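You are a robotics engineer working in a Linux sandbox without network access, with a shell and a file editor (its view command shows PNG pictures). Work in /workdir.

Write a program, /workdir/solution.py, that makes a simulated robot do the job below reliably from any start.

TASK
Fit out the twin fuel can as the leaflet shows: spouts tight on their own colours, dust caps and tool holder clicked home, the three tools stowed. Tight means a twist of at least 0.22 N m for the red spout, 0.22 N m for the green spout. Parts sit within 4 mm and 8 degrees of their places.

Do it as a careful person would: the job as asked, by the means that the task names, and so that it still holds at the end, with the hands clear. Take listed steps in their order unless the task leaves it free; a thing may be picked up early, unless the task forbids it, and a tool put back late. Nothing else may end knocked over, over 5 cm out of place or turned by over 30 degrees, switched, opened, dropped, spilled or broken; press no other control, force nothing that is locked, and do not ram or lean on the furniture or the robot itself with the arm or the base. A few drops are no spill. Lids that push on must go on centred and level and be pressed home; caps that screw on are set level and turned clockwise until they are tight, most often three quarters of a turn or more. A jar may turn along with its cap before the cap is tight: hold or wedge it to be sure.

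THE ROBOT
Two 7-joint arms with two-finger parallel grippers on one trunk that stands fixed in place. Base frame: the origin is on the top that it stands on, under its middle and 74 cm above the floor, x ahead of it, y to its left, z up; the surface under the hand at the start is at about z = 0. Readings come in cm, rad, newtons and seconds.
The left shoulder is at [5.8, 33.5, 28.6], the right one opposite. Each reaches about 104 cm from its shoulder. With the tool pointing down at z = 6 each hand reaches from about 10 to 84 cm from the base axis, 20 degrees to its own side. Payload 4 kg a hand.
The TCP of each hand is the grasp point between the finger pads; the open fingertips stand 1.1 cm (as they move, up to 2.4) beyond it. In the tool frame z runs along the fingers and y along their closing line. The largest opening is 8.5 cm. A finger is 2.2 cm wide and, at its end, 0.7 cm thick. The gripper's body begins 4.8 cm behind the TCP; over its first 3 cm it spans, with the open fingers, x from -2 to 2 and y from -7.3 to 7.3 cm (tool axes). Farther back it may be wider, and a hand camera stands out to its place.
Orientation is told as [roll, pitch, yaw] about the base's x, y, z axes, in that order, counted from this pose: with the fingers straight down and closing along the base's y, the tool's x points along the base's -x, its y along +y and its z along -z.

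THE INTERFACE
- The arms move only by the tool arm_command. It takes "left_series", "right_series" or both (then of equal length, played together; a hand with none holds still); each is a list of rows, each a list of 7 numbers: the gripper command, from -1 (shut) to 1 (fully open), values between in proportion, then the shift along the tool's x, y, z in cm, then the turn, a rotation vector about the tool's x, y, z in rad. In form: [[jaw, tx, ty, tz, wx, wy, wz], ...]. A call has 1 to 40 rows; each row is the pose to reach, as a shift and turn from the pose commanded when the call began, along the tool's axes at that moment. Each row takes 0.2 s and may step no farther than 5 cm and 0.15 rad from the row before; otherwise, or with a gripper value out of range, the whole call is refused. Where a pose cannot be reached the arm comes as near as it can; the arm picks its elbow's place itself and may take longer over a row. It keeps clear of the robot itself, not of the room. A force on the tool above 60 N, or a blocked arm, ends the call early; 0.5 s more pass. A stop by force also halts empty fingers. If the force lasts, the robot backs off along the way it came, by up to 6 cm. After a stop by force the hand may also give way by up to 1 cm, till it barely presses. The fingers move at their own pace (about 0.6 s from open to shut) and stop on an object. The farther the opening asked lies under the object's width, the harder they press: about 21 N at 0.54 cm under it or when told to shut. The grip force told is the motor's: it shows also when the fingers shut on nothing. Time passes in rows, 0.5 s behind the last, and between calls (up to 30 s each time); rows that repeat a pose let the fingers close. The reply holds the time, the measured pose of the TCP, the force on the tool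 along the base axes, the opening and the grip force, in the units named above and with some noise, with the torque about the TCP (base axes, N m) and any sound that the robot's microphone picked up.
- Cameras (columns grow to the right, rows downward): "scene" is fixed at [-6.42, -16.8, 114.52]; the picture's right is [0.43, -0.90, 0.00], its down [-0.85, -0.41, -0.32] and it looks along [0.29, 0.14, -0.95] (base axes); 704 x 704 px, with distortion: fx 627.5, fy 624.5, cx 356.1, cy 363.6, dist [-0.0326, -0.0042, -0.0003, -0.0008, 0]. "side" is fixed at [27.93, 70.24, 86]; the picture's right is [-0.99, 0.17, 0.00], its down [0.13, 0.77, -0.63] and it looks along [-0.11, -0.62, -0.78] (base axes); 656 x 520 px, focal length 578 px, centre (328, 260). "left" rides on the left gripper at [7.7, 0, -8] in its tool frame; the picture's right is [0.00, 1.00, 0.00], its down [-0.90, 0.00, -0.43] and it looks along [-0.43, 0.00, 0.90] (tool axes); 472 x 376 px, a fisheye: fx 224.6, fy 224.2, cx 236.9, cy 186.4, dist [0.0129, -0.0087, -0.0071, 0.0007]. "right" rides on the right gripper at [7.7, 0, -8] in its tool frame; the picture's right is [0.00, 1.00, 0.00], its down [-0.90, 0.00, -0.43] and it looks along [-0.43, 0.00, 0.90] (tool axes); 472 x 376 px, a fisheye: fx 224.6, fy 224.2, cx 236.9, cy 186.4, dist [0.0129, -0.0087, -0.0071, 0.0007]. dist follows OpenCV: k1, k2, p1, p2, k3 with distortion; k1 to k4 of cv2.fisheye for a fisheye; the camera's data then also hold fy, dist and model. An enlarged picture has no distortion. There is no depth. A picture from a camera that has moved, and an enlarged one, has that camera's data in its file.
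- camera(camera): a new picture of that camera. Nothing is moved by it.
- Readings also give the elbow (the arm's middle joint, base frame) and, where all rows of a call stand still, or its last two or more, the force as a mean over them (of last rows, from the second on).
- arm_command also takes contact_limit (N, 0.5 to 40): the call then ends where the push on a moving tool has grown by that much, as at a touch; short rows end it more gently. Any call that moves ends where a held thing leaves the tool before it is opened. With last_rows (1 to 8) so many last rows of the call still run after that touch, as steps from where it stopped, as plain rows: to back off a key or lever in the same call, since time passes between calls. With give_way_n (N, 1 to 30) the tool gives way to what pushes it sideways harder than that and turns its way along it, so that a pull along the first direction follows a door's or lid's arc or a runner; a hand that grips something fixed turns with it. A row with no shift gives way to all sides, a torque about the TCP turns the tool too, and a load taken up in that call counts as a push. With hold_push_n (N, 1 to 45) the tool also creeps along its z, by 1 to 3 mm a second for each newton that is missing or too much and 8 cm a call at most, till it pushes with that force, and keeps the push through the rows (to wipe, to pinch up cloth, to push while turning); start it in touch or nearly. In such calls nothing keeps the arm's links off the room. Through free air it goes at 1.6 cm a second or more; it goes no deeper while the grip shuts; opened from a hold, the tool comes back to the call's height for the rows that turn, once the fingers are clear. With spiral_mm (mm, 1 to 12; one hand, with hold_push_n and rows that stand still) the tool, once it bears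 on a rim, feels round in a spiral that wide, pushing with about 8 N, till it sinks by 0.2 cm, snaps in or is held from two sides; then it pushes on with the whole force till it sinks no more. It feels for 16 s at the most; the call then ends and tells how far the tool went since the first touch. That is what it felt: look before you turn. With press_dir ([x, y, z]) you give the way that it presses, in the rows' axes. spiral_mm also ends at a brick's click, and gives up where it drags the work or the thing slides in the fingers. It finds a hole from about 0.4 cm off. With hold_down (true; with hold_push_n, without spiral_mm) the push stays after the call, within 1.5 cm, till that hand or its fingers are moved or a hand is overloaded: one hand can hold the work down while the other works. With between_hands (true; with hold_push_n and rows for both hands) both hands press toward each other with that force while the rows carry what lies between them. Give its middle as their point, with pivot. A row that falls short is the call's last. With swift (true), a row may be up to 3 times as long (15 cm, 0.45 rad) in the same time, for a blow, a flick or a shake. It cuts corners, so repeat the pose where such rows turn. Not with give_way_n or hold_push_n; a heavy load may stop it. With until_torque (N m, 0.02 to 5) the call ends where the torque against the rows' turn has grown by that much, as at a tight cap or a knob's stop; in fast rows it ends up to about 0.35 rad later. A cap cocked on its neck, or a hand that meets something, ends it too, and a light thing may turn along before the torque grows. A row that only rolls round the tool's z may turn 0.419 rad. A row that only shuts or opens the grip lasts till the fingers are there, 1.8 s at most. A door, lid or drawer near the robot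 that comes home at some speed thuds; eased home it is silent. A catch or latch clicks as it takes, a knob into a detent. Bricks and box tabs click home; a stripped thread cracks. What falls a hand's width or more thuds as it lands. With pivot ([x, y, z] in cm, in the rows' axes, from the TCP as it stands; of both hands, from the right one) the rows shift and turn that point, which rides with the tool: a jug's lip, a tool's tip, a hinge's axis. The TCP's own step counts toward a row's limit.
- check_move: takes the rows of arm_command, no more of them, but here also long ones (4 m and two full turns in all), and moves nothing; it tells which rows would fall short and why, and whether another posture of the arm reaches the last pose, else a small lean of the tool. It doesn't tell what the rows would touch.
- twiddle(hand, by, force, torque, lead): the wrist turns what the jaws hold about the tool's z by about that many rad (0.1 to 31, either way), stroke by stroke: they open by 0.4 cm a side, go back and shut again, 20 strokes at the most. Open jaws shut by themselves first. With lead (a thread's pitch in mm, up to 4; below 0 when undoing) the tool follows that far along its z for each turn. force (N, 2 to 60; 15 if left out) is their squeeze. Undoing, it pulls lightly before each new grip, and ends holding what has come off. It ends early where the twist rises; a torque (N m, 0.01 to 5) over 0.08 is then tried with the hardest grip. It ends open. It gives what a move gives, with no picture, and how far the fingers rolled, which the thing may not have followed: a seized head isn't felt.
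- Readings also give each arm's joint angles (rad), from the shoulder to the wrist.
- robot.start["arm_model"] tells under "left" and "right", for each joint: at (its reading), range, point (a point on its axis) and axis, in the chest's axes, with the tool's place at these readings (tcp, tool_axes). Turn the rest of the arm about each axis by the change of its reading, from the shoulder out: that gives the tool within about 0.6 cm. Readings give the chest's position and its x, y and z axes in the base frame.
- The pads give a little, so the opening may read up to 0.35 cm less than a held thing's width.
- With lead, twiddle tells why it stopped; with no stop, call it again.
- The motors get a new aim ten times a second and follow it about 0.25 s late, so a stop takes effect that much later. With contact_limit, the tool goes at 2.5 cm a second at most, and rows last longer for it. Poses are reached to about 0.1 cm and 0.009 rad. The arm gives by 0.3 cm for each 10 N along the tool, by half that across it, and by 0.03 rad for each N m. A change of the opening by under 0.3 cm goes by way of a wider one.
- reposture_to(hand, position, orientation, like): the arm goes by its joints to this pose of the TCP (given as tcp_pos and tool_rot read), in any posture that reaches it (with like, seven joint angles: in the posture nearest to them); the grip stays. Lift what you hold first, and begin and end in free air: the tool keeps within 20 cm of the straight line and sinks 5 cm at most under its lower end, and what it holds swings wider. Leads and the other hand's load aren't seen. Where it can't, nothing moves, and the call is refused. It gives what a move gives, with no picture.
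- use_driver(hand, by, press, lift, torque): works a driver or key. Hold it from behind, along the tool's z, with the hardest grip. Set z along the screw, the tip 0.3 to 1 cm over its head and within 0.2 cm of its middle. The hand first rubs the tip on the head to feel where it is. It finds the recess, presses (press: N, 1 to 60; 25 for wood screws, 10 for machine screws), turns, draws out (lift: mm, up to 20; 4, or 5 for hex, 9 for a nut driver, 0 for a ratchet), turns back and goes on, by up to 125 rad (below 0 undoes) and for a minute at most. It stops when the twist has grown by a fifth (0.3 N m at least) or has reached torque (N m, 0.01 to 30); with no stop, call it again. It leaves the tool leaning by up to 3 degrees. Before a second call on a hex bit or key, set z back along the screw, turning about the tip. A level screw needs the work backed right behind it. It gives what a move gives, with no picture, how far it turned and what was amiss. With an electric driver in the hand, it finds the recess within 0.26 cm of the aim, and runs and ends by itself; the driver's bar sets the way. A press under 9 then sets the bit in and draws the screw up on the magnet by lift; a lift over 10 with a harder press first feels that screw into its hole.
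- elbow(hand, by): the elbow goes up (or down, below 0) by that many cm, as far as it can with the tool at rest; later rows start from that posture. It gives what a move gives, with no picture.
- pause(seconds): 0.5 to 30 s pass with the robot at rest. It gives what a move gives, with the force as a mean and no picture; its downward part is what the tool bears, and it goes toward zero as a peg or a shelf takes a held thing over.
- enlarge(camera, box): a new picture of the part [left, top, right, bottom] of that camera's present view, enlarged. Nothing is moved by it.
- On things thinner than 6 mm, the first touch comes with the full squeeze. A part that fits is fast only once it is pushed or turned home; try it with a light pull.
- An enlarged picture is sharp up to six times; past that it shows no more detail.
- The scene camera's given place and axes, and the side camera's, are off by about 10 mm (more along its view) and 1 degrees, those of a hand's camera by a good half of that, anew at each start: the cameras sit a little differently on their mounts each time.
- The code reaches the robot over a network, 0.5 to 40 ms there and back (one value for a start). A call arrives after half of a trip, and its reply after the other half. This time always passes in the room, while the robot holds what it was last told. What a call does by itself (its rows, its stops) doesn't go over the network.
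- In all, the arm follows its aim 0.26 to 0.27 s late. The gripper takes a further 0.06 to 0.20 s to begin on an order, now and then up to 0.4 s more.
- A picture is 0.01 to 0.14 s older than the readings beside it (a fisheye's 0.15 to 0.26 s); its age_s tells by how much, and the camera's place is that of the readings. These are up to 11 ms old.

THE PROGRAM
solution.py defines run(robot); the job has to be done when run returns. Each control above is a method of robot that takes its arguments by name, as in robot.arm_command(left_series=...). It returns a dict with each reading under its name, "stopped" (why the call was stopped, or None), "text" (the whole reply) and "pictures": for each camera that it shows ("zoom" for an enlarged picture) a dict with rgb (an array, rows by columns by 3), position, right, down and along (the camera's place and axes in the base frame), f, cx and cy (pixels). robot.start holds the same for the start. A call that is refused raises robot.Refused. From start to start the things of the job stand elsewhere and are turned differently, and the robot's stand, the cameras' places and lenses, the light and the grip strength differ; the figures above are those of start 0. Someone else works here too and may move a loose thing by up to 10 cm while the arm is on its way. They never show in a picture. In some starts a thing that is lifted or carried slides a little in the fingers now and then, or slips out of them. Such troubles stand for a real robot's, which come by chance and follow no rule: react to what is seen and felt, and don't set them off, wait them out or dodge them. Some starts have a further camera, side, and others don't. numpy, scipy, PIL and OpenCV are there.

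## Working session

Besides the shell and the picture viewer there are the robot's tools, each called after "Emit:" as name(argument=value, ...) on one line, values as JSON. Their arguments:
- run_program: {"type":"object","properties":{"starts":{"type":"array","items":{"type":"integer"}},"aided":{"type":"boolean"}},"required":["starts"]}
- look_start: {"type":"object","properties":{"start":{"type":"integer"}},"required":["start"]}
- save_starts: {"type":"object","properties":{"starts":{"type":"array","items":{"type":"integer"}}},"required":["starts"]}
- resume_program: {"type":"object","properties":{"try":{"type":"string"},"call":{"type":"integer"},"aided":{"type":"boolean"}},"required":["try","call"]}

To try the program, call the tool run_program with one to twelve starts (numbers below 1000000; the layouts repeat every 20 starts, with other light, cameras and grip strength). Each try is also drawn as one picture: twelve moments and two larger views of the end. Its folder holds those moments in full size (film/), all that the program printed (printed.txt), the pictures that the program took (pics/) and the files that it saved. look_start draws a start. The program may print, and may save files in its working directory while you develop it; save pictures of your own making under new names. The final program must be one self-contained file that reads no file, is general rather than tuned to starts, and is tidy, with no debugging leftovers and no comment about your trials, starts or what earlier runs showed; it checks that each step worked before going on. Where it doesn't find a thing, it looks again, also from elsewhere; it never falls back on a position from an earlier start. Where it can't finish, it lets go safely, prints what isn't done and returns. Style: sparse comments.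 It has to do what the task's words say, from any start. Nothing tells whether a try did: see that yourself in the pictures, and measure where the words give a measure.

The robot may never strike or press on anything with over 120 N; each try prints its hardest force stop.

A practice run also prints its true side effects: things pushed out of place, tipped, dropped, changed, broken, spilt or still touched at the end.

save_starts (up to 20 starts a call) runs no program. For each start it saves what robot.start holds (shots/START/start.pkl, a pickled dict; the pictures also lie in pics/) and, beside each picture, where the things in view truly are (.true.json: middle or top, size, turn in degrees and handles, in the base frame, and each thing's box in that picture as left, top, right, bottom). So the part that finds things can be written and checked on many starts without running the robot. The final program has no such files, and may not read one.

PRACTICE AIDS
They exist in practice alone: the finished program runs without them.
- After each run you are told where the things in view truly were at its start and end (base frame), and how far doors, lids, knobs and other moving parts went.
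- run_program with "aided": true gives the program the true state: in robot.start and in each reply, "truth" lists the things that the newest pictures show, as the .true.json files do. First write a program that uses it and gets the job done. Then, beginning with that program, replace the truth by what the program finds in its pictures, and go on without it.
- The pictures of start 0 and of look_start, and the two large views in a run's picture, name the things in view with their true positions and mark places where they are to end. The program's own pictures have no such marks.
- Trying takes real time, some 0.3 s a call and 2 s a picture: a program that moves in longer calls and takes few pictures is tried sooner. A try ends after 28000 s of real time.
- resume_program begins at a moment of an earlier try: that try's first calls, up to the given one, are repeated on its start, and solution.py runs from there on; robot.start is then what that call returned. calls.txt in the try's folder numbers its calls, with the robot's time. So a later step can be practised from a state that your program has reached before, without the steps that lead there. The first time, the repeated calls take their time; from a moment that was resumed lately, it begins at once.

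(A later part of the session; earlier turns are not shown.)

```bash
cd /workdir && sed -n 400,700p src/70_job.py; cat dev/debug.py
```

```text
        if abs(hand.gap - grip.width) > 0.25 + 0.05 * grip.width:
            hand.open(grip.width + 1.1)
            raise Trouble(f"the fingers missed the {thing.name}")
        if thing.shape.round:
            hold = hold @ turn("z", np.arctan2(-hold[1, 0], hold[1, 1]))
        centre = hold if thing.shape.round else hold @ grip.pose
        hand.held, hand.hold, hand.width = thing, shift(y=-centre[1, 3]) @ hold, hand.gap
        thing.put(None)

    def let_go(self, hand, height=7):
        thing, pose = hand.held, hand.held_pose()
        hand.open(hand.width + 1.0)
        thing.put(pose)
        hand.rise(height)
        hand.rest()

    def set_down(self, hand, step):
        thing = hand.held
        rests = [*rests_of(thing.shape), resting(thing.shape, DOWN @ hand.hold)]
        reach = self.landing(hand, thing, self.present_grip(hand), rests)
        if not reach:
            raise Trouble(f"there is no spot to set the {thing.name} down")
        step.brought = False
        hand.other.park()
        hand.travel(reach.joints)
        hand.glide(shift(z=1.5) @ reach.pose)
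        hand.settle(shift(z=1.5) @ reach.pose, within=0.1)
        hand.move(shift(z=-1.8) @ reach.pose, 0.2, contact_limit=3)
        self.let_go(hand, LIFT)
        thing.put(shift(z=-carry(thing.pose, thing.shape.outline)[:, 2].min()) @ thing.pose)

    def regrip(self, hand, step):
        self.set_down(hand, step)
        self.locate(step)
        return self.fetch(step)

    def pass_over(self, giver, step):
        """Gives the part to the other hand, if that can take it to its seat."""
        thing, taker = step.thing, giver.other
        grips = grips_of(thing.shape)
        ways = dict(zip(grips, self.ways_in(taker, step, grips)))
        plan = self.handover(giver, step, self.present_grip(giver), ways)
        if not plan:
            return None
        grip, (giving, taking, take) = plan
        taker.park()
        giver.travel(giving)
        taker.open(grip.width + 2)
        taker.travel(taking)
        taker.rest()
        self.scout.feel(giver, taker)
        goal = giver.held_pose() @ take
        taker.glide(goal @ shift(z=-2.5))
        taker.settle(goal @ shift(z=-2.5), within=0.06)
        taker.move(goal, 0.4, contact_limit=6)
        taker.settle(goal)
        self.take(taker, thing, grip, giver.held_pose())
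        giver.open(giver.width + 2)
        giver.glide(giver.pose @ BACK)
        giver.rest()
        self.scout.feel(taker, giver)
        giver.park()
        return taker

    def make_room(self, step):
        """Shifts the can a little, so that the remaining seats can be reached."""
        can, start = self.can, self.can.pose
        remaining = self.steps[self.steps.index(step):]
        goals = shift(*circle(CAN_LEEWAY, 0, step=9)[:, :3].T) @ self.can_home
        free = self.room.clearance(placed(goals, CAN.balls()), [can, *can.riders], 20.0, -np.inf)
        counts = np.zeros(len(goals))
        for number in np.flatnonzero(free > 0.3):
            can.put(goals[number])
            counts[number] = self.workable(step, True) and sum(map(self.workable, remaining))
        can.put(start)
        if not counts.any():
            raise Trouble(f"the {step.thing.name} or its seat is out of reach")
        self.move_can(goals[np.argmax(counts + 0.01 * free)])

    def put_back(self):
        """Brings the can back if the work has shifted or turned it far."""
        self.find_can()
        distance, angle = self.can_strayed()
        if distance > CAN_LEEWAY + 0.4 or angle > 0.42:
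            self.move_can(self.can_home)

    def move_can(self, pose):
        picks = self.picks(self.can, 7.0)
        if not picks:
            raise Trouble("no hand reaches the can's handle")
        hand, grip, reach = picks[0]
        self.grasp(hand, self.can, grip, reach)
        goal = pose @ inv(hand.hold)
        try:
            hand.rise(0.8, 0.3)
            hand.glide(shift(z=0.8) @ goal, 0.4)
            hand.move(goal, 0.2, contact_limit=6)
        except Slipped:
            self.lose_can()
        finally:
            if hand.held:
                self.let_go(hand)
        if not self.scout.inspect(self.can):
            self.lose_can()

    # Fitting

    def place(self, hand, step):
        """Puts the held part on its seat, changing hands or grips where it has to."""
        for _ in range(4):
            way, = self.ways_in(hand, step, [self.present_grip(hand)], (0.3, 0.65))
            if way:
                break
            hand = self.pass_over(hand, step) or self.regrip(hand, step)
        else:
            raise Trouble(f"the {step.thing.name} sits badly in the fingers")
        self.bring(hand, step, way)
        try:
            if step.thing.shape in (CAP, HOLDER):
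                self.click(hand, step)
            else:
                self.insert(hand, step, 1.3 if step.thing.shape is SPOUT else max(0.9, 0.2 * step.entry))
        finally:
            if hand.held and self.height_of(hand, step) < step.entry:
                self.let_go(hand)
        return hand

    def aim(self, hand, step, height):
        """The tool's pose with the held part this far above its seat."""
        return shift(z=height) @ self.seat_near(step, hand.held_pose()) @ inv(hand.hold)

    def height_of(self, hand, step):
        return hand.held_pose()[2, 3] - step.seat[2, 3]

    def bring(self, hand, step, way):
        """Brings the held part just above its seat, measured and lined up."""
        hand.other.park()
        hand.travel(way.joints)
        step.brought, views = True, []
        for height in (step.entry + LOOK_HEIGHT, step.entry + 1.2):
            hand.glide(self.aim(hand, step, height))
            hand.rest()
            self.scout.feel(hand)
            views += self.can_views(hand, step)
            if not self.scout.confirm(self.can, views, 0.3 if views[2:] else 1.2):
                self.lose_can()
        self.scout.line_up(self.can, self.can.pose @ step.seat @ shift(z=step.entry), views[::2])
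        hand.settle(self.aim(hand, step, step.entry + 1.2), hand.hold[:3, 3], 0.06)

    def push(self, hand, force, steps=np.zeros((4, 6)), **options):
        return hand.send(steps, hold_push_n=force, press_dir=(-hand.pose[2, :3]).tolist(), **options)

    def push_round(self, hand, force, frame, angles):
        """Turns the tool about the frame's z axis while it pushes down."""
        poses = inv(hand.pose) @ turn_about(frame, angles) @ hand.pose
        self.push(hand, force, [vector_of(pose) for pose in poses])

    def lower(self, hand, step, height, force=4):
        """Straight down till the part is this far above its seat or touches; tells how far it is."""
        hand.move(shift(z=height - self.height_of(hand, step)) @ hand.pose, 0.2, contact_limit=force)
        return self.height_of(hand, step)

    def ease_in(self, hand, step, enough):
        """Down in small steps, each lined up anew; tells whether the part got past the mouth."""
        for height in step.entry + EASING:
            if height < enough or hand.move(self.aim(hand, step, height), 0.2, contact_limit=2.5):
                break
        return self.height_of(hand, step) < step.entry - 0.45

    def feel_in(self, hand, step, enough):
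        """Bears lightly on the neck with the ring and edges it toward the side where it bears."""
        slide = np.zeros(3)
        for _ in range(22):
            self.push(hand, 3, np.outer([0.5, 1, 1, 1], [*slide @ hand.pose[:3, :3], 0, 0, 0]))
            if self.height_of(hand, step) < enough or norm(hand.force[:2]) > 6:
                return
            x, y, _ = hand.torque_about(hand.held_pose()[:3, 3])
            slide = np.array([-y, x, 0]) * (hand.force[2] > 1) * 0.05 / max(np.hypot(x, y), 0.04)

    def back_out(self, hand, step, reason):
        hand.move(shift(z=step.entry + 1.2 - self.height_of(hand, step)) @ hand.pose, 0.3, contact_limit=4)
        raise Trouble(f"the {step.thing.name} {reason}")

    def insert(self, hand, step, enough):
        """Lowers the part, feeling for the way in where it catches."""
        if self.ease_in(hand, step, enough) and self.lower(hand, step, -0.3) < enough:
            return
        if step.thing.shape is RING:
            self.feel_in(hand, step, enough)
        else:
            self.push(hand, 6, spiral_mm=3)
        if self.height_of(hand, step) > enough and self.lower(hand, step, -0.3, 5) > enough:
            self.back_out(hand, step, "catches on its way in")

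    def click(self, hand, step):
        heard = hand.heard
        self.insert(hand, step, 0.9)
        for force in (12, 18):
            self.push(hand, force, np.zeros((6, 6)))
            if hand.heard > heard:
                break
        else:
            self.push(hand, 1, np.zeros((8, 6)))
            if not self.resists(hand):
                self.back_out(hand, step, "does not click home")
        step.fast = True

    def take_spout(self, step, grips, swings=STILL):
        """Grips the spout that stands on its neck."""
        picks = self.picks(step.thing, LIFT, grips, swings)
        if not picks:
            raise Trouble(f"no hand can turn the {step.thing.name}")
        hand, grip, reach = picks[0]
        self.grasp(hand, step.thing, grip, reach)
        return hand

    def run_down(self, step):
        """Screws the spout down by its collar, stroke by stroke, until it bears on the ring."""
        hand = self.take_spout(step, [COLLAR_GRIP])
        try:
            turned = 0.0
            while turned < 36:
                ahead = self.free_roll(hand, 1)
                turned += max(ahead, 1.0)
                self.push(hand, SCREW_PUSH)
                pace = 0.2 if self.height_of(hand, step) > 0.45 else 0.1
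                if not self.roll(hand, ahead, pace, hold_push_n=SCREW_PUSH, until_torque=0.17):
                    self.wind_back(hand, step)
                elif self.height_of(hand, step) < 0.45:
                    return
                else:
                    self.roll(hand, -self.free_roll(hand, -1), 0.2, hold_push_n=2)
            if self.height_of(hand, step) > 0.45:
                raise Trouble(f"the thread of the {step.thing.name} does not take")
        finally:
            if hand.held:
                self.let_go(hand)

    def tighten(self, step):
        """Takes the spout by its wide nut and turns it in small steps, measuring the twist."""
        last_resort = Grip(shift(z=8.3), 2.5, 0.0, 3.1, 20)
        swings = turn_about(step.thing.pose, np.linspace(0, -TIGHTENING, 3))
        hand = self.take_spout(step, [*NUT_GRIPS, last_resort], swings)
        axis, twists = self.can.pose @ step.seat, []
        try:
            self.push(hand, TIGHTENING_PUSH)
            for _ in range(round(TIGHTENING / 0.03)):
                self.push_round(hand, TIGHTENING_PUSH, axis, [-0.015, -0.03, -0.03, -0.03])
                twists.append(hand.torque_about(axis[:3, 3])[2])
                hand.rest()
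                twists.append(hand.torque_about(axis[:3, 3])[2])
                if len(twists) > 2 and np.mean(twists[-4:]) > TWIST_AIM:
                    break
            self.push(hand, 2)
        finally:
            if hand.held:
                self.let_go(hand, LIFT)
        if np.mean(twists[-4:]) < TWIST_AIM and sorted(twists)[-3] < TWIST_ENOUGH:
            raise Trouble(f"the {step.thing.name} does not come tight")
        step.fast = True
        return hand

    def wind_back(self, hand, step):
        """Takes a new grip on the spout, as far back as the wrist goes."""
        thing, angle = hand.held, self.free_roll(hand, -1)
        self.push(hand, 2)
        pose = shift(z=self.height_of(hand, step)) @ self.can.pose @ step.seat
        hand.open(3.6)
        thing.put(pose)
        self.roll(hand, -angle)
        goal = aligned(hand.pose, pose @ COLLAR_GRIP.pose)
        hand.glide(goal)
        hand.settle(goal, within=0.05)
        self.take(hand, thing, COLLAR_GRIP, pose)

    def free_roll(self, hand, sign):
        """How far the tool can roll about its own axis."""
        angles = sign * np.arange(0.2, 5.7, 0.2)
        balls = placed(hand.pose @ turn("z", angles), gripper_balls(3.6))
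        good = self.room.clearance(balls) > 0.3
        good &= hand.side * sign * hand.joints[6] + np.abs(angles) < 2.8
        return 0.2 * np.cumprod(good).sum()

    def roll(self, hand, angle, pace=0.4, **options):
        count = int(abs(angle) / pace) + 1
        for done in range(0, count, 36):
            shares = np.arange(1, min(count - done, 36) + 1) / count
            stopped = hand.send([[0, 0, 0, 0, 0, angle * share] for share in (*shares, shares[-1])],
                                **options)["stopped"]
            if stopped:
                return stopped
        return None


def run(robot):
    Job(robot).run()
# ================================================================ dev only
import time, pickle, traceback, os
np.set_printoptions(precision=2, suppress=True, linewidth=200)
def truth_pose(t):
    c = np.array(t['centre'], float); yaw = np.radians(t['yaw']); n = t['name']
    if n == 'twin fuel can': return shift(c[0], c[1], 0) @ turn('z', yaw) @ shift(0, 1.0, 0)
    return None
CAP_S = 5400
class Spy:
    def __init__(s, robot): s.r = robot; s.start = robot.start; s.Refused = robot.Refused; s.n = 0; s.clock = 0; s.truth = []; s.t0 = time.time()
    def __getattr__(s, name):
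        def f(**kw):
            if time.time() - s.t0 > CAP_S: raise KeyboardInterrupt('real-time cap')
            try: r = getattr(s.r, name)(**kw)
            except s.Refused as e:
                log('REFUSED', name, str(e)[:150]); raise
            s.n += 1; s.last = r; s.clock = r.get('clock', s.clock)
            if name in ('camera', 'enlarge'): s.truth = r.get('truth', [])
            else:
                ex = [l[:200] for l in r['text'].split('\n') if l and not any(l.startswith(k) for k in ('left_', 'right_', 'chest', 'clock', 'truth', 'head')) and 'joints allow' not in l]
                if ex: log(name, ex)
            return r
        return f
SPY = None; LOG = None; DEPTH = [0]
def log(*a):
    global LOG
    if LOG is None: LOG = open('log.txt', 'w')
    print('%4d %4.0f %4.0f' % (SPY.n, SPY.clock, time.time() - SPY.t0), ' ' * DEPTH[0], *a, file=LOG, flush=True)
def short(a):
    if isinstance(a, Step): return a.thing.name
    if isinstance(a, (Thing, Hand)): return a.name
    if isinstance(a, (int, float, bool, str, np.floating)) or a is None: return str(round(a, 2) if isinstance(a, (float, np.floating)) else a)[:40]
    return '.'
def state(h):
    return f"{h.name[0]} {h.pose[:3, 3]} tilt {np.degrees(tilt_of(h.pose @ DOWN)):.0f} F{h.force} T{h.torque} gap {h.gap} q7 {h.joints[6]:.2f}" + (f" held {h.held_pose()[:3, 3]} tilt {np.degrees(tilt_of(h.held_pose())):.1f}" if h.held else '')
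def trace(cls, name, enter=True, after=None):
    if not hasattr(cls, name): return
    old = getattr(cls, name)
    def new(self, *a, **k):
        if enter: log(name, *map(short, a))
        DEPTH[0] += 1
        try: r = old(self, *a, **k)
        except Trouble as e:
            log('!!', name, e); raise
        finally: DEPTH[0] -= 1
        try:
            if after: after(self, r, *a)
        except Exception as e: log('trace error', name, repr(e))
        return r
    setattr(cls, name, new)
def hand_after(name):
    return lambda s, r, h, *a: log(name, '->', short(r), state(h))
for n in ('survey', 'install', 'fetch', 'pass_over', 'glance', 'set_down', 'make_room', 'click', 'run_down', 'tighten', 'locate', 'move_can', 'back_out'): trace(Job, n)
for n in ('lower', 'roll', 'resists', 'ease_in'): trace(Job, n, False, hand_after(n))
trace(Job, 'take', False, lambda s, r, h, *a: log('take', state(h), 'grip', SPY.last.get(h.name + '_grasp_force')))
trace(Job, 'push', False, lambda s, r, h, f, *a: log('push', f, state(h)) if f not in (2, SCREW_PUSH, TIGHTENING_PUSH) else None)
trace(Job, 'lift', False, lambda s, r, h, *a: log('lifted', state(h)))
trace(Job, 'unwedge'); trace(Job, 'feel_in', True, hand_after('feel_in'))
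trace(Job, 'can_strayed', False, lambda s, r: log('strayed', np.array(r)))
trace(Job, 'let_go', False, lambda s, r, h, *a: log('let_go', h.name))
trace(Job, 'sits', False, lambda s, r, st, *a: log('sits', r, st.thing.middle() - st.thing.middle(s.seat_near(st, st.thing.pose)), 'rot', np.degrees(vector_of(inv(s.seat_near(st, st.thing.pose)) @ st.thing.pose)[3:])) if st.brought else None)
trace(Job, 'bring', True, lambda s, r, h, *a: log('brought', state(h)))
trace(Job, 'choose', False, lambda s, r, *a: log('choose', r[0].name, 'lean %.0f' % np.degrees(r[1].lean), 'w', r[1].width, 'open', r[2].opening, 'cost %.1f' % r[2].cost))
trace(Hand, 'torque_about', False, lambda h, r, *a: log('twist %.2f' % r[2], r[:2], state(h)))
for n in ('seek', 'inspect'): trace(Scout, n)
trace(Scout, 'calibrate', True, lambda s, r, h, *a: log('lens', h.lens.error * [1, 1, 1, 57, 57, 57]))
trace(Scout, 'identify', False, lambda s, r, t, *a: log('identify', t.name, r, t.middle() if r else ''))
trace(Scout, 'confirm', False, lambda s, r, t, *a: None if r else log('confirm FAILED', t.name))
trace(Scout, 'feel', False, lambda s, r, h, *a: log('feel', h.hold[:3, 3], state(h)))
old_ease = Job.ease_in
def new_ease(self, hand, step, enough):
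    errs = []; aim = self.aim
    def spy(h, st, height):
        g = aim(h, st, height); errs.append('%.2f' % norm((g @ h.hold - h.held_pose())[:2, 3])); return g
    self.aim = spy
    try: return old_ease(self, hand, step, enough)
    finally: del self.aim; log('ease', *errs)
Job.ease_in = new_ease
TRUE_NAME = {'ring': 'sealing ring', 'strainer': 'neck strainer', 'spout of the red': 'red spout', 'spout of the green': 'green spout', 'cap of the red': 'red dust cap', 'cap of the green': 'green dust cap',
             'holder': 'tool holder', 'wedge': 'pocket wedge', 'crayon': 'timber crayon', 'spanner': 'black plug spanner', 'can': 'twin fuel can'}
NFIT = [0]
def overlay(view, room, thing, pose):
    im = np.ascontiguousarray(np.clip(view.image, 0, 255).astype('u1')[:, :, ::-1])
    rows = visible_edges(room, thing, pose, view)
    px = view.pixels(carry(pose, rows[:, :3]))
    for u, v in px: cv2.circle(im, (int(round(u * 16)), int(round(v * 16))), 14, (0, 255, 255), -1, cv2.LINE_AA, 4)
    return cv2.resize(im, (420, 420), interpolation=cv2.INTER_AREA)
old_fit = Fit.__init__
def new_fit(self, room, thing, views, pose, *a, **k):
    old_fit(self, room, thing, views, pose, *a, **k)
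    NFIT[0] += 1
    name = next((v for k_, v in TRUE_NAME.items() if k_ in thing.name), None)
    mid = thing.middle(self.pose); err = ''
    ts = [t for t in SPY.truth if t['name'] == name]
    if ts:
        t = min(ts, key=lambda t: norm(np.array(t['centre']) - mid))
        err = 'err %s' % (mid - t['centre'] if name != 'twin fuel can' else np.r_[(self.pose - truth_pose(t))[:2, 3], np.degrees(wrap(np.arctan2(self.pose[1, 0], self.pose[0, 0]) - np.radians(t['yaw'])))]) + ' true tilt %s yaw %s' % (t['tilt'], t['yaw'])
    log('fit%d' % NFIT[0], thing.name[:14], 'v%d' % len(views), 'sup %.2f n %d' % (self.support, self.count), 'mid', mid, 'tilt %.1f' % np.degrees(tilt_of(self.pose)), '' if thing.shape.round and tilt_of(self.pose) < 0.5 else 'x %.0f z %.0f' % tuple(np.degrees(np.arctan2(self.pose[1, [0, 2]], self.pose[0, [0, 2]]))), 'moved %.2f' % norm(mid - thing.middle(pose)), err)
    if hasattr(views[0], 'index'):
        os.makedirs('fits', exist_ok=True)
        pickle.dump(dict(thing=thing.name, pose=pose, a=a[:4], result=self.pose, support=self.support, truth=ts, things={t.name: (t.pose, t.seat) for t in room.things},
            views=[(v.index, v.robot_balls.astype('f2'), {t.name: p for t, p in v.carried.items()}, v.lens.error) for v in views]), open('fits/%d.pkl' % NFIT[0], 'wb'))
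    if len(views) <= 4:
        os.makedirs('fits', exist_ok=True)
        cv2.imwrite('fits/%d.jpg' % NFIT[0], np.hstack([overlay(v, room, thing, self.pose) for v in views]))
Fit.__init__ = new_fit
old_picture = Hand.picture
def new_picture(self, points):
    view = old_picture(self, points); view.index = SPY.n; return view
Hand.picture = new_picture
def snapshot(job, tag):
    things = {t.name: (t.pose, t.seat, t.last_place) for t in job.room.things}
    hands = {h.name: (h.lens.error, h.lens.nominal, h.jaw, h.held and h.held.name, h.hold, h.width) for h in job.hands}
    os.makedirs('snaps', exist_ok=True)
    hands['steps'] = {s.thing.name: (s.attempts, s.brought, s.fast) for s in job.steps}
    pickle.dump((things, hands, job.can_home), open('snaps/%d.pkl' % SPY.n, 'wb')); log('SNAP', SPY.n, tag)
old_install = Job.install
def new_install(self, step):
    snapshot(self, step.thing.name); return old_install(self, step)
Job.install = new_install
RESUME = None
def run(robot):
    global SPY
    SPY = Spy(robot)
    log('begun', time.strftime('%H:%M:%S'), os.getpid(), os.cpu_count())
    try:
        if RESUME:
            things, hands, home = pickle.loads(RESUME[1])
            SPY.n = RESUME[0]
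            SPY.start = dict(SPY.pause(seconds=0.5)); SPY.start['pictures'] = {h: SPY.camera(camera=h)['pictures'][h] for h in ('left', 'right')}
        job = Job(SPY)
        if RESUME:
            job.can_home = home
            by = {t.name: t for t in job.room.things}
            for n, t in by.items():
                t.pose, t.seat, t.last_place = things[n]
                if t.seat is not None: job.can.riders.append(t)
            for h in job.hands:
                h.lens.error, h.lens.nominal, h.jaw, held, h.hold, h.width = hands[h.name]; h.held = by.get(held)
            for st in job.steps: st.attempts, st.brought, st.fast = hands.get('steps', {}).get(st.thing.name, (0, False, False))
            job.survey = lambda: None
            job.steps[:] = [s for s in job.steps if s.thing.seat is None]
        job.run()
    except (Exception, KeyboardInterrupt):
        log(traceback.format_exc()); print(traceback.format_exc()[-700:])
    import resource
    log('END', 'cpu %.0f' % time.process_time(), 'MB', resource.getrusage(resource.RUSAGE_SELF).ru_maxrss // 1000)
```

```bash
cd /workdir && ls runs | tr '\n' ' '; echo; grep -l "left the fingers" runs/*/log.txt runs/*/printed.txt 2>/dev/null | head -20; echo ---; grep -h "slid\|slip" runs/0{3,2}*/log.txt | cut -c1-220 | head -20; echo ---; ls runs/035_start103; cat dev/off.py
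```

```text
002_start0 003_start0 004_start7 005_start7 006_start7 007_start17 008_start7 009_start7 010_start1 011_start1 012_start1 013_start1 014_start1 015_start1 016_start1 017_start1 018_start1 019_start1 020_start1 021_start1 022_start1 023_start10 023_start12 024_start10 024_start12 025_start20 025_start23 025_start26 025_start28 025_start31 025_start33 025_start35 025_start36 025_start37 025_start39 026_start21 026_start40 026_start44 027_start21 027_start40 027_start45 027_start52 028_start21 028_start40 028_start52 029_start21 030_start61 030_start62 030_start63 030_start65 030_start68 030_start72 030_start73 030_start78 031_start82 031_start83 031_start84 031_start85 031_start86 031_start88 031_start89 031_start92 031_start93 031_start94 031_start98 031_start99 032_start85 033_start85 034_start88 035_start100 035_start101 035_start103 035_start105 035_start107 035_start110 035_start111 035_start113 035_start115 035_start116 035_start117 035_start118 
runs/028_start21/log.txt
runs/030_start65/log.txt
runs/030_start73/log.txt
runs/030_start78/log.txt
runs/031_start85/log.txt
runs/028_start21/printed.txt
runs/030_start65/printed.txt
runs/030_start73/printed.txt
runs/030_start78/printed.txt
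runs/031_start85/printed.txt
---
---
calls.txt
film
film.png
fits
log.txt
pics
printed.txt
snaps
solution.py
"""offline access to the fits of a run"""
import sys, glob, pickle, json, os, time
sys.path.insert(0, '/workdir/dev')
src = ''.join(open(p).read() + '\n' for p in sorted(glob.glob('/workdir/src/*.py')))
tmp = '/tmp/off_src_%d.py' % os.getpid(); open(tmp, 'w').write(src); exec(compile(src, tmp, 'exec'))
np.set_printoptions(precision=2, suppress=True, linewidth=200)
_start = pickle.load(open('/workdir/shots/0/start.pkl', 'rb'))
class R0: start = _start
@functools.cache
def pic_files(run):
    calls = [int(l.split()[0]) for l in open(f'/workdir/runs/{run}/calls.txt') if l.split()[-1] == 'enlarge']
    files = sorted(glob.glob(f'/workdir/runs/{run}/pics/*_zoom.png'), key=lambda p: int(os.path.basename(p).split('_')[0]))
    assert len(calls) == len(files), (len(calls), len(files))
    return dict(zip(calls, files))
def load_view(run, index, balls, carried, error, by):
    f = pic_files(run)[index]; p = json.load(open(f[:-3] + 'json')); p['rgb'] = cv2.imread(f)[:, :, ::-1]
    class L: pass
    L.error = error
    v = View(p, L, balls.astype(float), {by[n]: q for n, q in carried.items()}); v.index = index; v.raw = p['rgb']
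    return v
def load_fit(run, n):
    d = pickle.load(open(f'/workdir/runs/{run}/fits/{n}.pkl', 'rb'))
    job = Job(R0); by = {t.name: t for t in job.room.things}
    for name, t in by.items():
        t.pose, t.seat = d['things'][name]
        if t.seat is not None: job.can.riders.append(t)
    d['views'] = [load_view(run, *v, by) for v in d['views']]
    d['job'], d['thing'] = job, by[d['thing']]
    return d
def overlay(view, room, thing, pose, size=420, crop=None, zoom=1):
    im = np.ascontiguousarray(view.raw[:, :, ::-1])
    im = cv2.resize(im, None, fx=zoom, fy=zoom, interpolation=cv2.INTER_CUBIC)
    rows = visible_edges(room, thing, pose, view)
    px = (view.pixels(carry(pose, rows[:, :3])) + 0.5) * zoom - 0.5
    for u, v in px: cv2.circle(im, (int(round(u * 16)), int(round(v * 16))), 18, (0, 255, 255), -1, cv2.LINE_AA, 4)
    if crop is not None:
        c = (view.pixels(carry(pose, np.array([crop[:3]], float)))[0] * zoom).astype(int); r = int(crop[3] * view.scale(carry(pose, np.array([crop[:3]], float)))[0] * zoom)
        im = cv2.getRectSubPix(im, (2 * r, 2 * r), tuple(map(float, c)))
    return cv2.resize(im, (size, size), interpolation=cv2.INTER_AREA)
def sheet(images, cols, path='/tmp/m.png'):
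    images = list(images); images += [0 * images[0]] * (-len(images) % cols)
    cv2.imwrite(path, np.vstack([np.hstack(images[i:i + cols]) for i in range(0, len(images), cols)]))
def load_snap(run, n):
    things, hands, home = pickle.load(open(f'/workdir/runs/{run}/snaps/{n}.pkl', 'rb'))
    job = Job(R0); job.can_home = home
    for t in job.room.things:
        t.pose, t.seat, t.last_place = things[t.name]
        if t.seat is not None: job.can.riders.append(t)
    return job
def parked(job):
    for h in job.hands:
        poses = shift(24, 56 * h.side, 42) @ turn("z", ring_of(8)) @ DOWN
        j, c = h.best_postures(poses); h.joints = j[c.argmin()]; h.pose = forward(h.side, h.joints)[2]
```

```bash
cd /workdir && for r in runs/035_*; do echo $r; grep "timber\|crayon" $r/log.txt | grep "fit" | tail -1 | cut -c1-220; done; cat runs/035_start103/printed.txt
```

```text
runs/035_start100
 957 1496 3312    fit219 crayon v2 sup 0.86 n 188 mid [26.18  2.95 16.86] tilt 1.6  moved 0.09 err [ 0.08 -0.25  0.06] true tilt 0 yaw 7.0
runs/035_start101
 932 1464 3254    fit214 crayon v2 sup 0.88 n 188 mid [40.17 -4.65 16.55] tilt 2.0  moved 0.30 err [ 0.07  0.15 -0.25] true tilt 0 yaw -144.0
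runs/035_start103
1139 1856 3885    fit263 crayon v2 sup 0.86 n 188 mid [39.88  7.93 16.82] tilt 0.8  moved 0.07 err [-0.02  0.03  0.02] true tilt 0 yaw -143.0
runs/035_start105
 974 1570 3511    fit213 crayon v2 sup 0.82 n 188 mid [30.19  4.69 16.61] tilt 2.1  moved 0.23 err [ 0.09 -0.11 -0.19] true tilt 0 yaw -57.0
runs/035_start107
 940 1491 3309    fit217 crayon v2 sup 0.89 n 188 mid [42.73  1.41 16.85] tilt 1.8  moved 0.16 err [ 0.03 -0.19  0.05] true tilt 0 yaw -85.0
runs/035_start110
 956 1509 3465    fit217 crayon v2 sup 0.84 n 188 mid [ 9.31 -5.39 16.91] tilt 1.5  moved 0.14 err [ 0.01 -0.19  0.11] true tilt 0 yaw 18.0
runs/035_start111
 937 1475 3365    fit218 crayon v2 sup 0.80 n 176 mid [16.37 -7.99 16.87] tilt 2.6  moved 0.10 err [-0.13 -0.19  0.07] true tilt 0 yaw 5.0
runs/035_start113
 905 1447 3247    fit220 crayon v2 sup 0.87 n 192 mid [39.09  7.37 16.95] tilt 0.9  moved 0.16 err [-0.01  0.07  0.15] true tilt 0 yaw -171.0
runs/035_start115
 990 1540 3524    fit220 crayon v2 sup 0.86 n 190 mid [20.47  3.75 16.89] tilt 1.0  moved 0.13 err [0.07 0.05 0.09] true tilt 0 yaw -3.0
runs/035_start116
 997 1581 3483    fit232 crayon v2 sup 0.83 n 188 mid [23.49 -1.6  16.58] tilt 3.4  moved 0.26 err [-0.01 -0.1  -0.22] true tilt 0 yaw -162.0
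runs/035_start117
 916 1448 3261    fit213 crayon v2 sup 0.78 n 166 mid [28.47  7.68 16.76] tilt 2.5  moved 0.12 err [-0.03  0.08 -0.04] true tilt 0 yaw 17.0
runs/035_start118
 910 1443 3283    fit217 crayon v2 sup 0.86 n 188 mid [10.06 -3.35 16.84] tilt 1.1  moved 0.13 err [-0.04 -0.05  0.04] true tilt 0 yaw 14.0
Trying again: the strainer of the green side is not where it was
Trying again: the spout of the red side does not come tight
Trying again: the fingers touched on the way to the dust cap of the red side
Trying again: the fingers touched on the way to the dust cap of the red side
Trying again: the dust cap of the red side does not click home
The can is fitted out.
```

```bash
cd /workdir && for r in 028_start21 030_start65 030_start73 030_start78 031_start85; do echo "== $r"; grep -n -B4 -A1 "left the fingers" runs/$r/log.txt | grep -v "fit[0-9]" | head -9 | cut -c1-210; done
```

```text
== 028_start21
282- 596 1210 4429    !! seek the can is nowhere to be seen
283- 596 1210 4429   !! install the can is nowhere to be seen
284- 597 1216 4451  set_down right .
285- 599 1224 4502   reposture_to ['stopped (right hand): the held thing left the tool; the commanded pose is now the measured one']
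286: 599 1224 4502   !! set_down the spout of the red side left the fingers
287- 599 1224 4502  END
== 030_start65
357- 600  979 2006  SNAP 600 dust cap of the red side
358- 600  979 2006  install dust cap of the red side
359- 600  979 2006   set_down right dust cap of the red side
360- 601  982 2015    reposture_to ['stops so far: 1, the hardest at 75 N', 'stopped (right hand): the force on the tool passed its limit at 75 N (the readings are from after the stop); the commanded pose is no
361: 601  982 2015    !! set_down the dust cap of the red side left the fingers
362: 601  982 2015   !! install the dust cap of the red side left the fingers
363- 602  984 2018  arm_command ['heard: thud', 'stops so far: 1, the hardest at 75 N']
== 030_start73
543- 920 1535 3050  SNAP 920 spanner
544- 920 1535 3050  install spanner
545- 920 1535 3050   pass_over right spanner
546- 922 1541 3062    reposture_to ['heard: thud', 'stopped (right hand): the held thing left the tool; the commanded pose is now the measured one']
547: 922 1541 3062    !! pass_over the spanner left the fingers
548: 922 1541 3062   !! install the spanner left the fingers
549- 923 1543 3065  SNAP 923 spanner
--
583-1044 1826 3438    feel [-8.45  0.03  2.73] r [36.17  4.74 35.77] tilt 44 F[ 0.11  0.01 -1.44] T[-0.03 -0.01 -0.02] gap 0.83 q7 1.22 held [36.2   0.56 27.94] tilt 44.0
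== 030_start78
491- 847 1356 2829    take r [ 32.53 -22.21   3.92] tilt 11 F[ 0.14 -0.14 -0.02] T[-0.03  0.03  0.  ] gap 0.81 q7 -0.69 held [ 40.71 -21.8    2.68] tilt 94.1 grip 20.9
492- 848 1358 2832    arm_command ['heard: thud', 'stopped in row 6 (right hand): the held thing left the tool; the commanded pose is now the measured one']
493: 848 1358 2832    !! fetch the spanner left the fingers
494: 848 1358 2832   !! install the spanner left the fingers
495- 850 1361 2835  SNAP 850 spanner
--
510- 884 1430 2945    take r [ 33.77 -21.98   3.91] tilt 11 F[0.14 0.14 0.09] T[ 0.06  0.01 -0.01] gap 0.8 q7 -0.11 held [ 41.97 -21.49   2.77] tilt 94.8 grip 20.7
511- 885 1432 2947    arm_command ['stopped in row 6 (right hand): the held thing left the tool; the commanded pose is now the measured one']
512: 885 1432 2947    !! fetch the spanner left the fingers
== 031_start85
364- 629  996 2343    feel [-1.32  0.02  2.83] l [23.74 33.42 15.03] tilt 54 F[ 0.49  0.14 -2.22] T[-0.03  0.09 -0.01] gap 2.45 q7 1.69 held [22.14 32.34 12.58] tilt 32.7
365- 629  996 2343   bring left dust cap of the red side .
366- 631 1003 2359    reposture_to ['stopped (left hand): the held thing left the tool; the commanded pose is now the measured one']
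367: 631 1003 2359    !! bring the dust cap of the red side left the fingers
368: 631 1003 2359   !! install the dust cap of the red side left the fingers
369- 632 1004 2361  SNAP 632 dust cap of the red side
```

```bash
cd /workdir && cat runs/035_start116/printed.txt; grep -n -B7 -A12 "not where it was" runs/035_start116/log.txt | cut -c1-190 | head -60
```

```text
Trying again: the dust cap of the green side is not where it was
Trying again: the wedge is not where it was
The can is fitted out.
356- 632  965 2379   locate dust cap of the green side
357- 632  965 2379   fetch dust cap of the green side
358- 632  965 2387    choose left lean 0 w 2.5 open 4.5 cost 0.2
359- 638  978 2402     fit143 dust cap of th v1 sup 0.88 n 99 mid [50.46 11.87  1.09] tilt 0.0  moved 0.07 err [ 0.06  0.07 -0.01] true tilt 0 yaw 133.0
360- 638  978 2402     fit144 dust cap of th v1 sup 0.88 n 100 mid [50.46 11.87  1.09] tilt 0.1  moved 0.00 err [ 0.06  0.07 -0.01] true tilt 0 yaw 133.0
361- 641  981 2407     fit145 dust cap of th v1 sup 0.03 n 97 mid [49.15 13.09  1.33] tilt 0.1  moved 0.11 err [ 2.75 10.09  0.23] true tilt 0 yaw 131.0
362- 641  981 2407    confirm FAILED dust cap of the green side
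363: 641  981 2407    !! fetch the dust cap of the green side is not where it was
364: 641  981 2407   !! install the dust cap of the green side is not where it was
365- 642  984 2409  SNAP 642 dust cap of the green side
366- 642  984 2409  install dust cap of the green side
367- 642  984 2409   locate dust cap of the green side
368- 642  984 2409    seek dust cap of the green side
369- 655 1001 2436      fit146 dust cap of th v4 sup 0.88 n 378 mid [46.57  2.94  0.93] tilt 0.1  moved 0.16 err [ 0.17 -0.06 -0.17] true tilt 0 yaw 131.0
370- 655 1001 2437      fit147 dust cap of th v4 sup 0.70 n 374 mid [46.42  2.99  1.05] tilt 94.8 x 30 z -60 moved 0.16 err [ 0.02 -0.01 -0.05] true tilt 0 yaw 131.0
371- 655 1001 2438      fit148 dust cap of th v4 sup 0.85 n 368 mid [46.59  3.22  1.45] tilt 179.7 x -1 z 166 moved 0.43 err [0.19 0.22 0.35] true tilt 0 yaw 131.0
372- 655 1001 2438     identify dust cap of the green side True [46.57  2.94  0.93]
373- 655 1001 2438     inspect dust cap of the green side
374- 662 1016 2456       fit149 dust cap of th v2 sup 0.89 n 201 mid [46.53  3.02  1.16] tilt 0.1  moved 0.08 err [0.13 0.02 0.06] true tilt 0 yaw 131.0
375- 662 1016 2457       fit150 dust cap of th v2 sup 0.74 n 192 mid [46.53  3.02  0.95] tilt 179.7 x -174 z 151 moved 0.04 err [ 0.13  0.02 -0.15] true tilt 0 yaw 131.0
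376- 662 1016 2457   fetch dust cap of the green side
--
453- 790 1210 2828      fit183 wedge v2 sup 0.68 n 410 mid [ 23.92 -31.05   2.25] tilt 84.8 x -90 z -180 moved 0.10 err [-0.78  0.05  0.25] true tilt 84 yaw -90.0
454- 790 1210 2829      fit184 wedge v2 sup 0.57 n 414 mid [ 23.59 -31.06   2.32] tilt 106.1 x 90 z 0 moved 0.08 err [-1.11  0.04  0.32] true tilt 84 yaw -90.0
455- 790 1210 2831      fit185 wedge v2 sup 0.36 n 442 mid [ 24.15 -31.67   2.45] tilt 86.1 x 95 z 5 moved 0.20 err [-0.55 -0.57  0.45] true tilt 84 yaw -90.0
456- 790 1210 2832   fetch wedge
457- 790 1210 2840    choose left lean -90 w 5.18 open 7.18 cost 0.4
458- 798 1236 2862     fit186 wedge v1 sup 0.57 n 146 mid [ 24.76 -31.09   2.25] tilt 84.8 x -90 z 180 moved 0.07 err [0.06 0.01 0.25] true tilt 84 yaw -90.0
459- 798 1236 2862    confirm FAILED wedge
460: 798 1236 2862    !! fetch the wedge is not where it was
461: 798 1236 2862   !! install the wedge is not where it was
462- 798 1236 2862  SNAP 798 wedge
463- 798 1236 2862  install wedge
464- 798 1236 2862   locate wedge
465- 798 1236 2862    seek wedge
466- 813 1283 2942      fit187 wedge v4 sup 0.75 n 848 mid [ 23.34 -31.04   2.13] tilt 85.6 x -90 z 180 moved 0.60 err [-1.36  0.06  0.13] true tilt 84 yaw -90.0
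467- 813 1283 2965      fit188 wedge v4 sup 0.45 n 617 mid [ 18.11 -29.14   2.65] tilt 93.3 x 58 z -79 moved 0.31 err [-6.59  1.96  0.65] true tilt 84 yaw -90.0
468- 813 1283 2967      fit189 wedge v4 sup 0.53 n 586 mid [ 24.92 -33.82   2.54] tilt 91.2 x 73 z 174 moved 0.48 err [ 0.22 -2.72  0.54] true tilt 84 yaw -90.0
469- 813 1283 2967     identify wedge True [ 23.34 -31.04   2.13]
470- 813 1283 2967     inspect wedge
471- 819 1313 2998       fit190 wedge v2 sup 0.91 n 410 mid [ 24.8  -31.09   2.04] tilt 84.1 x -90 z -180 moved 0.28 err [0.1  0.01 0.04] true tilt 84 yaw -90.0
472- 819 1313 2998       fit191 wedge v2 sup 0.77 n 400 mid [ 24.72 -31.09   2.06] tilt 106.9 x 90 z -0 moved 0.08 err [0.02 0.01 0.06] true tilt 84 yaw -90.0
473- 819 1313 2999       fit192 wedge v2 sup 0.37 n 439 mid [ 24.71 -31.51   2.25] tilt 88.4 x 92 z 2 moved 0.08 err [ 0.01 -0.41  0.25] true tilt 84 yaw -90.0
```

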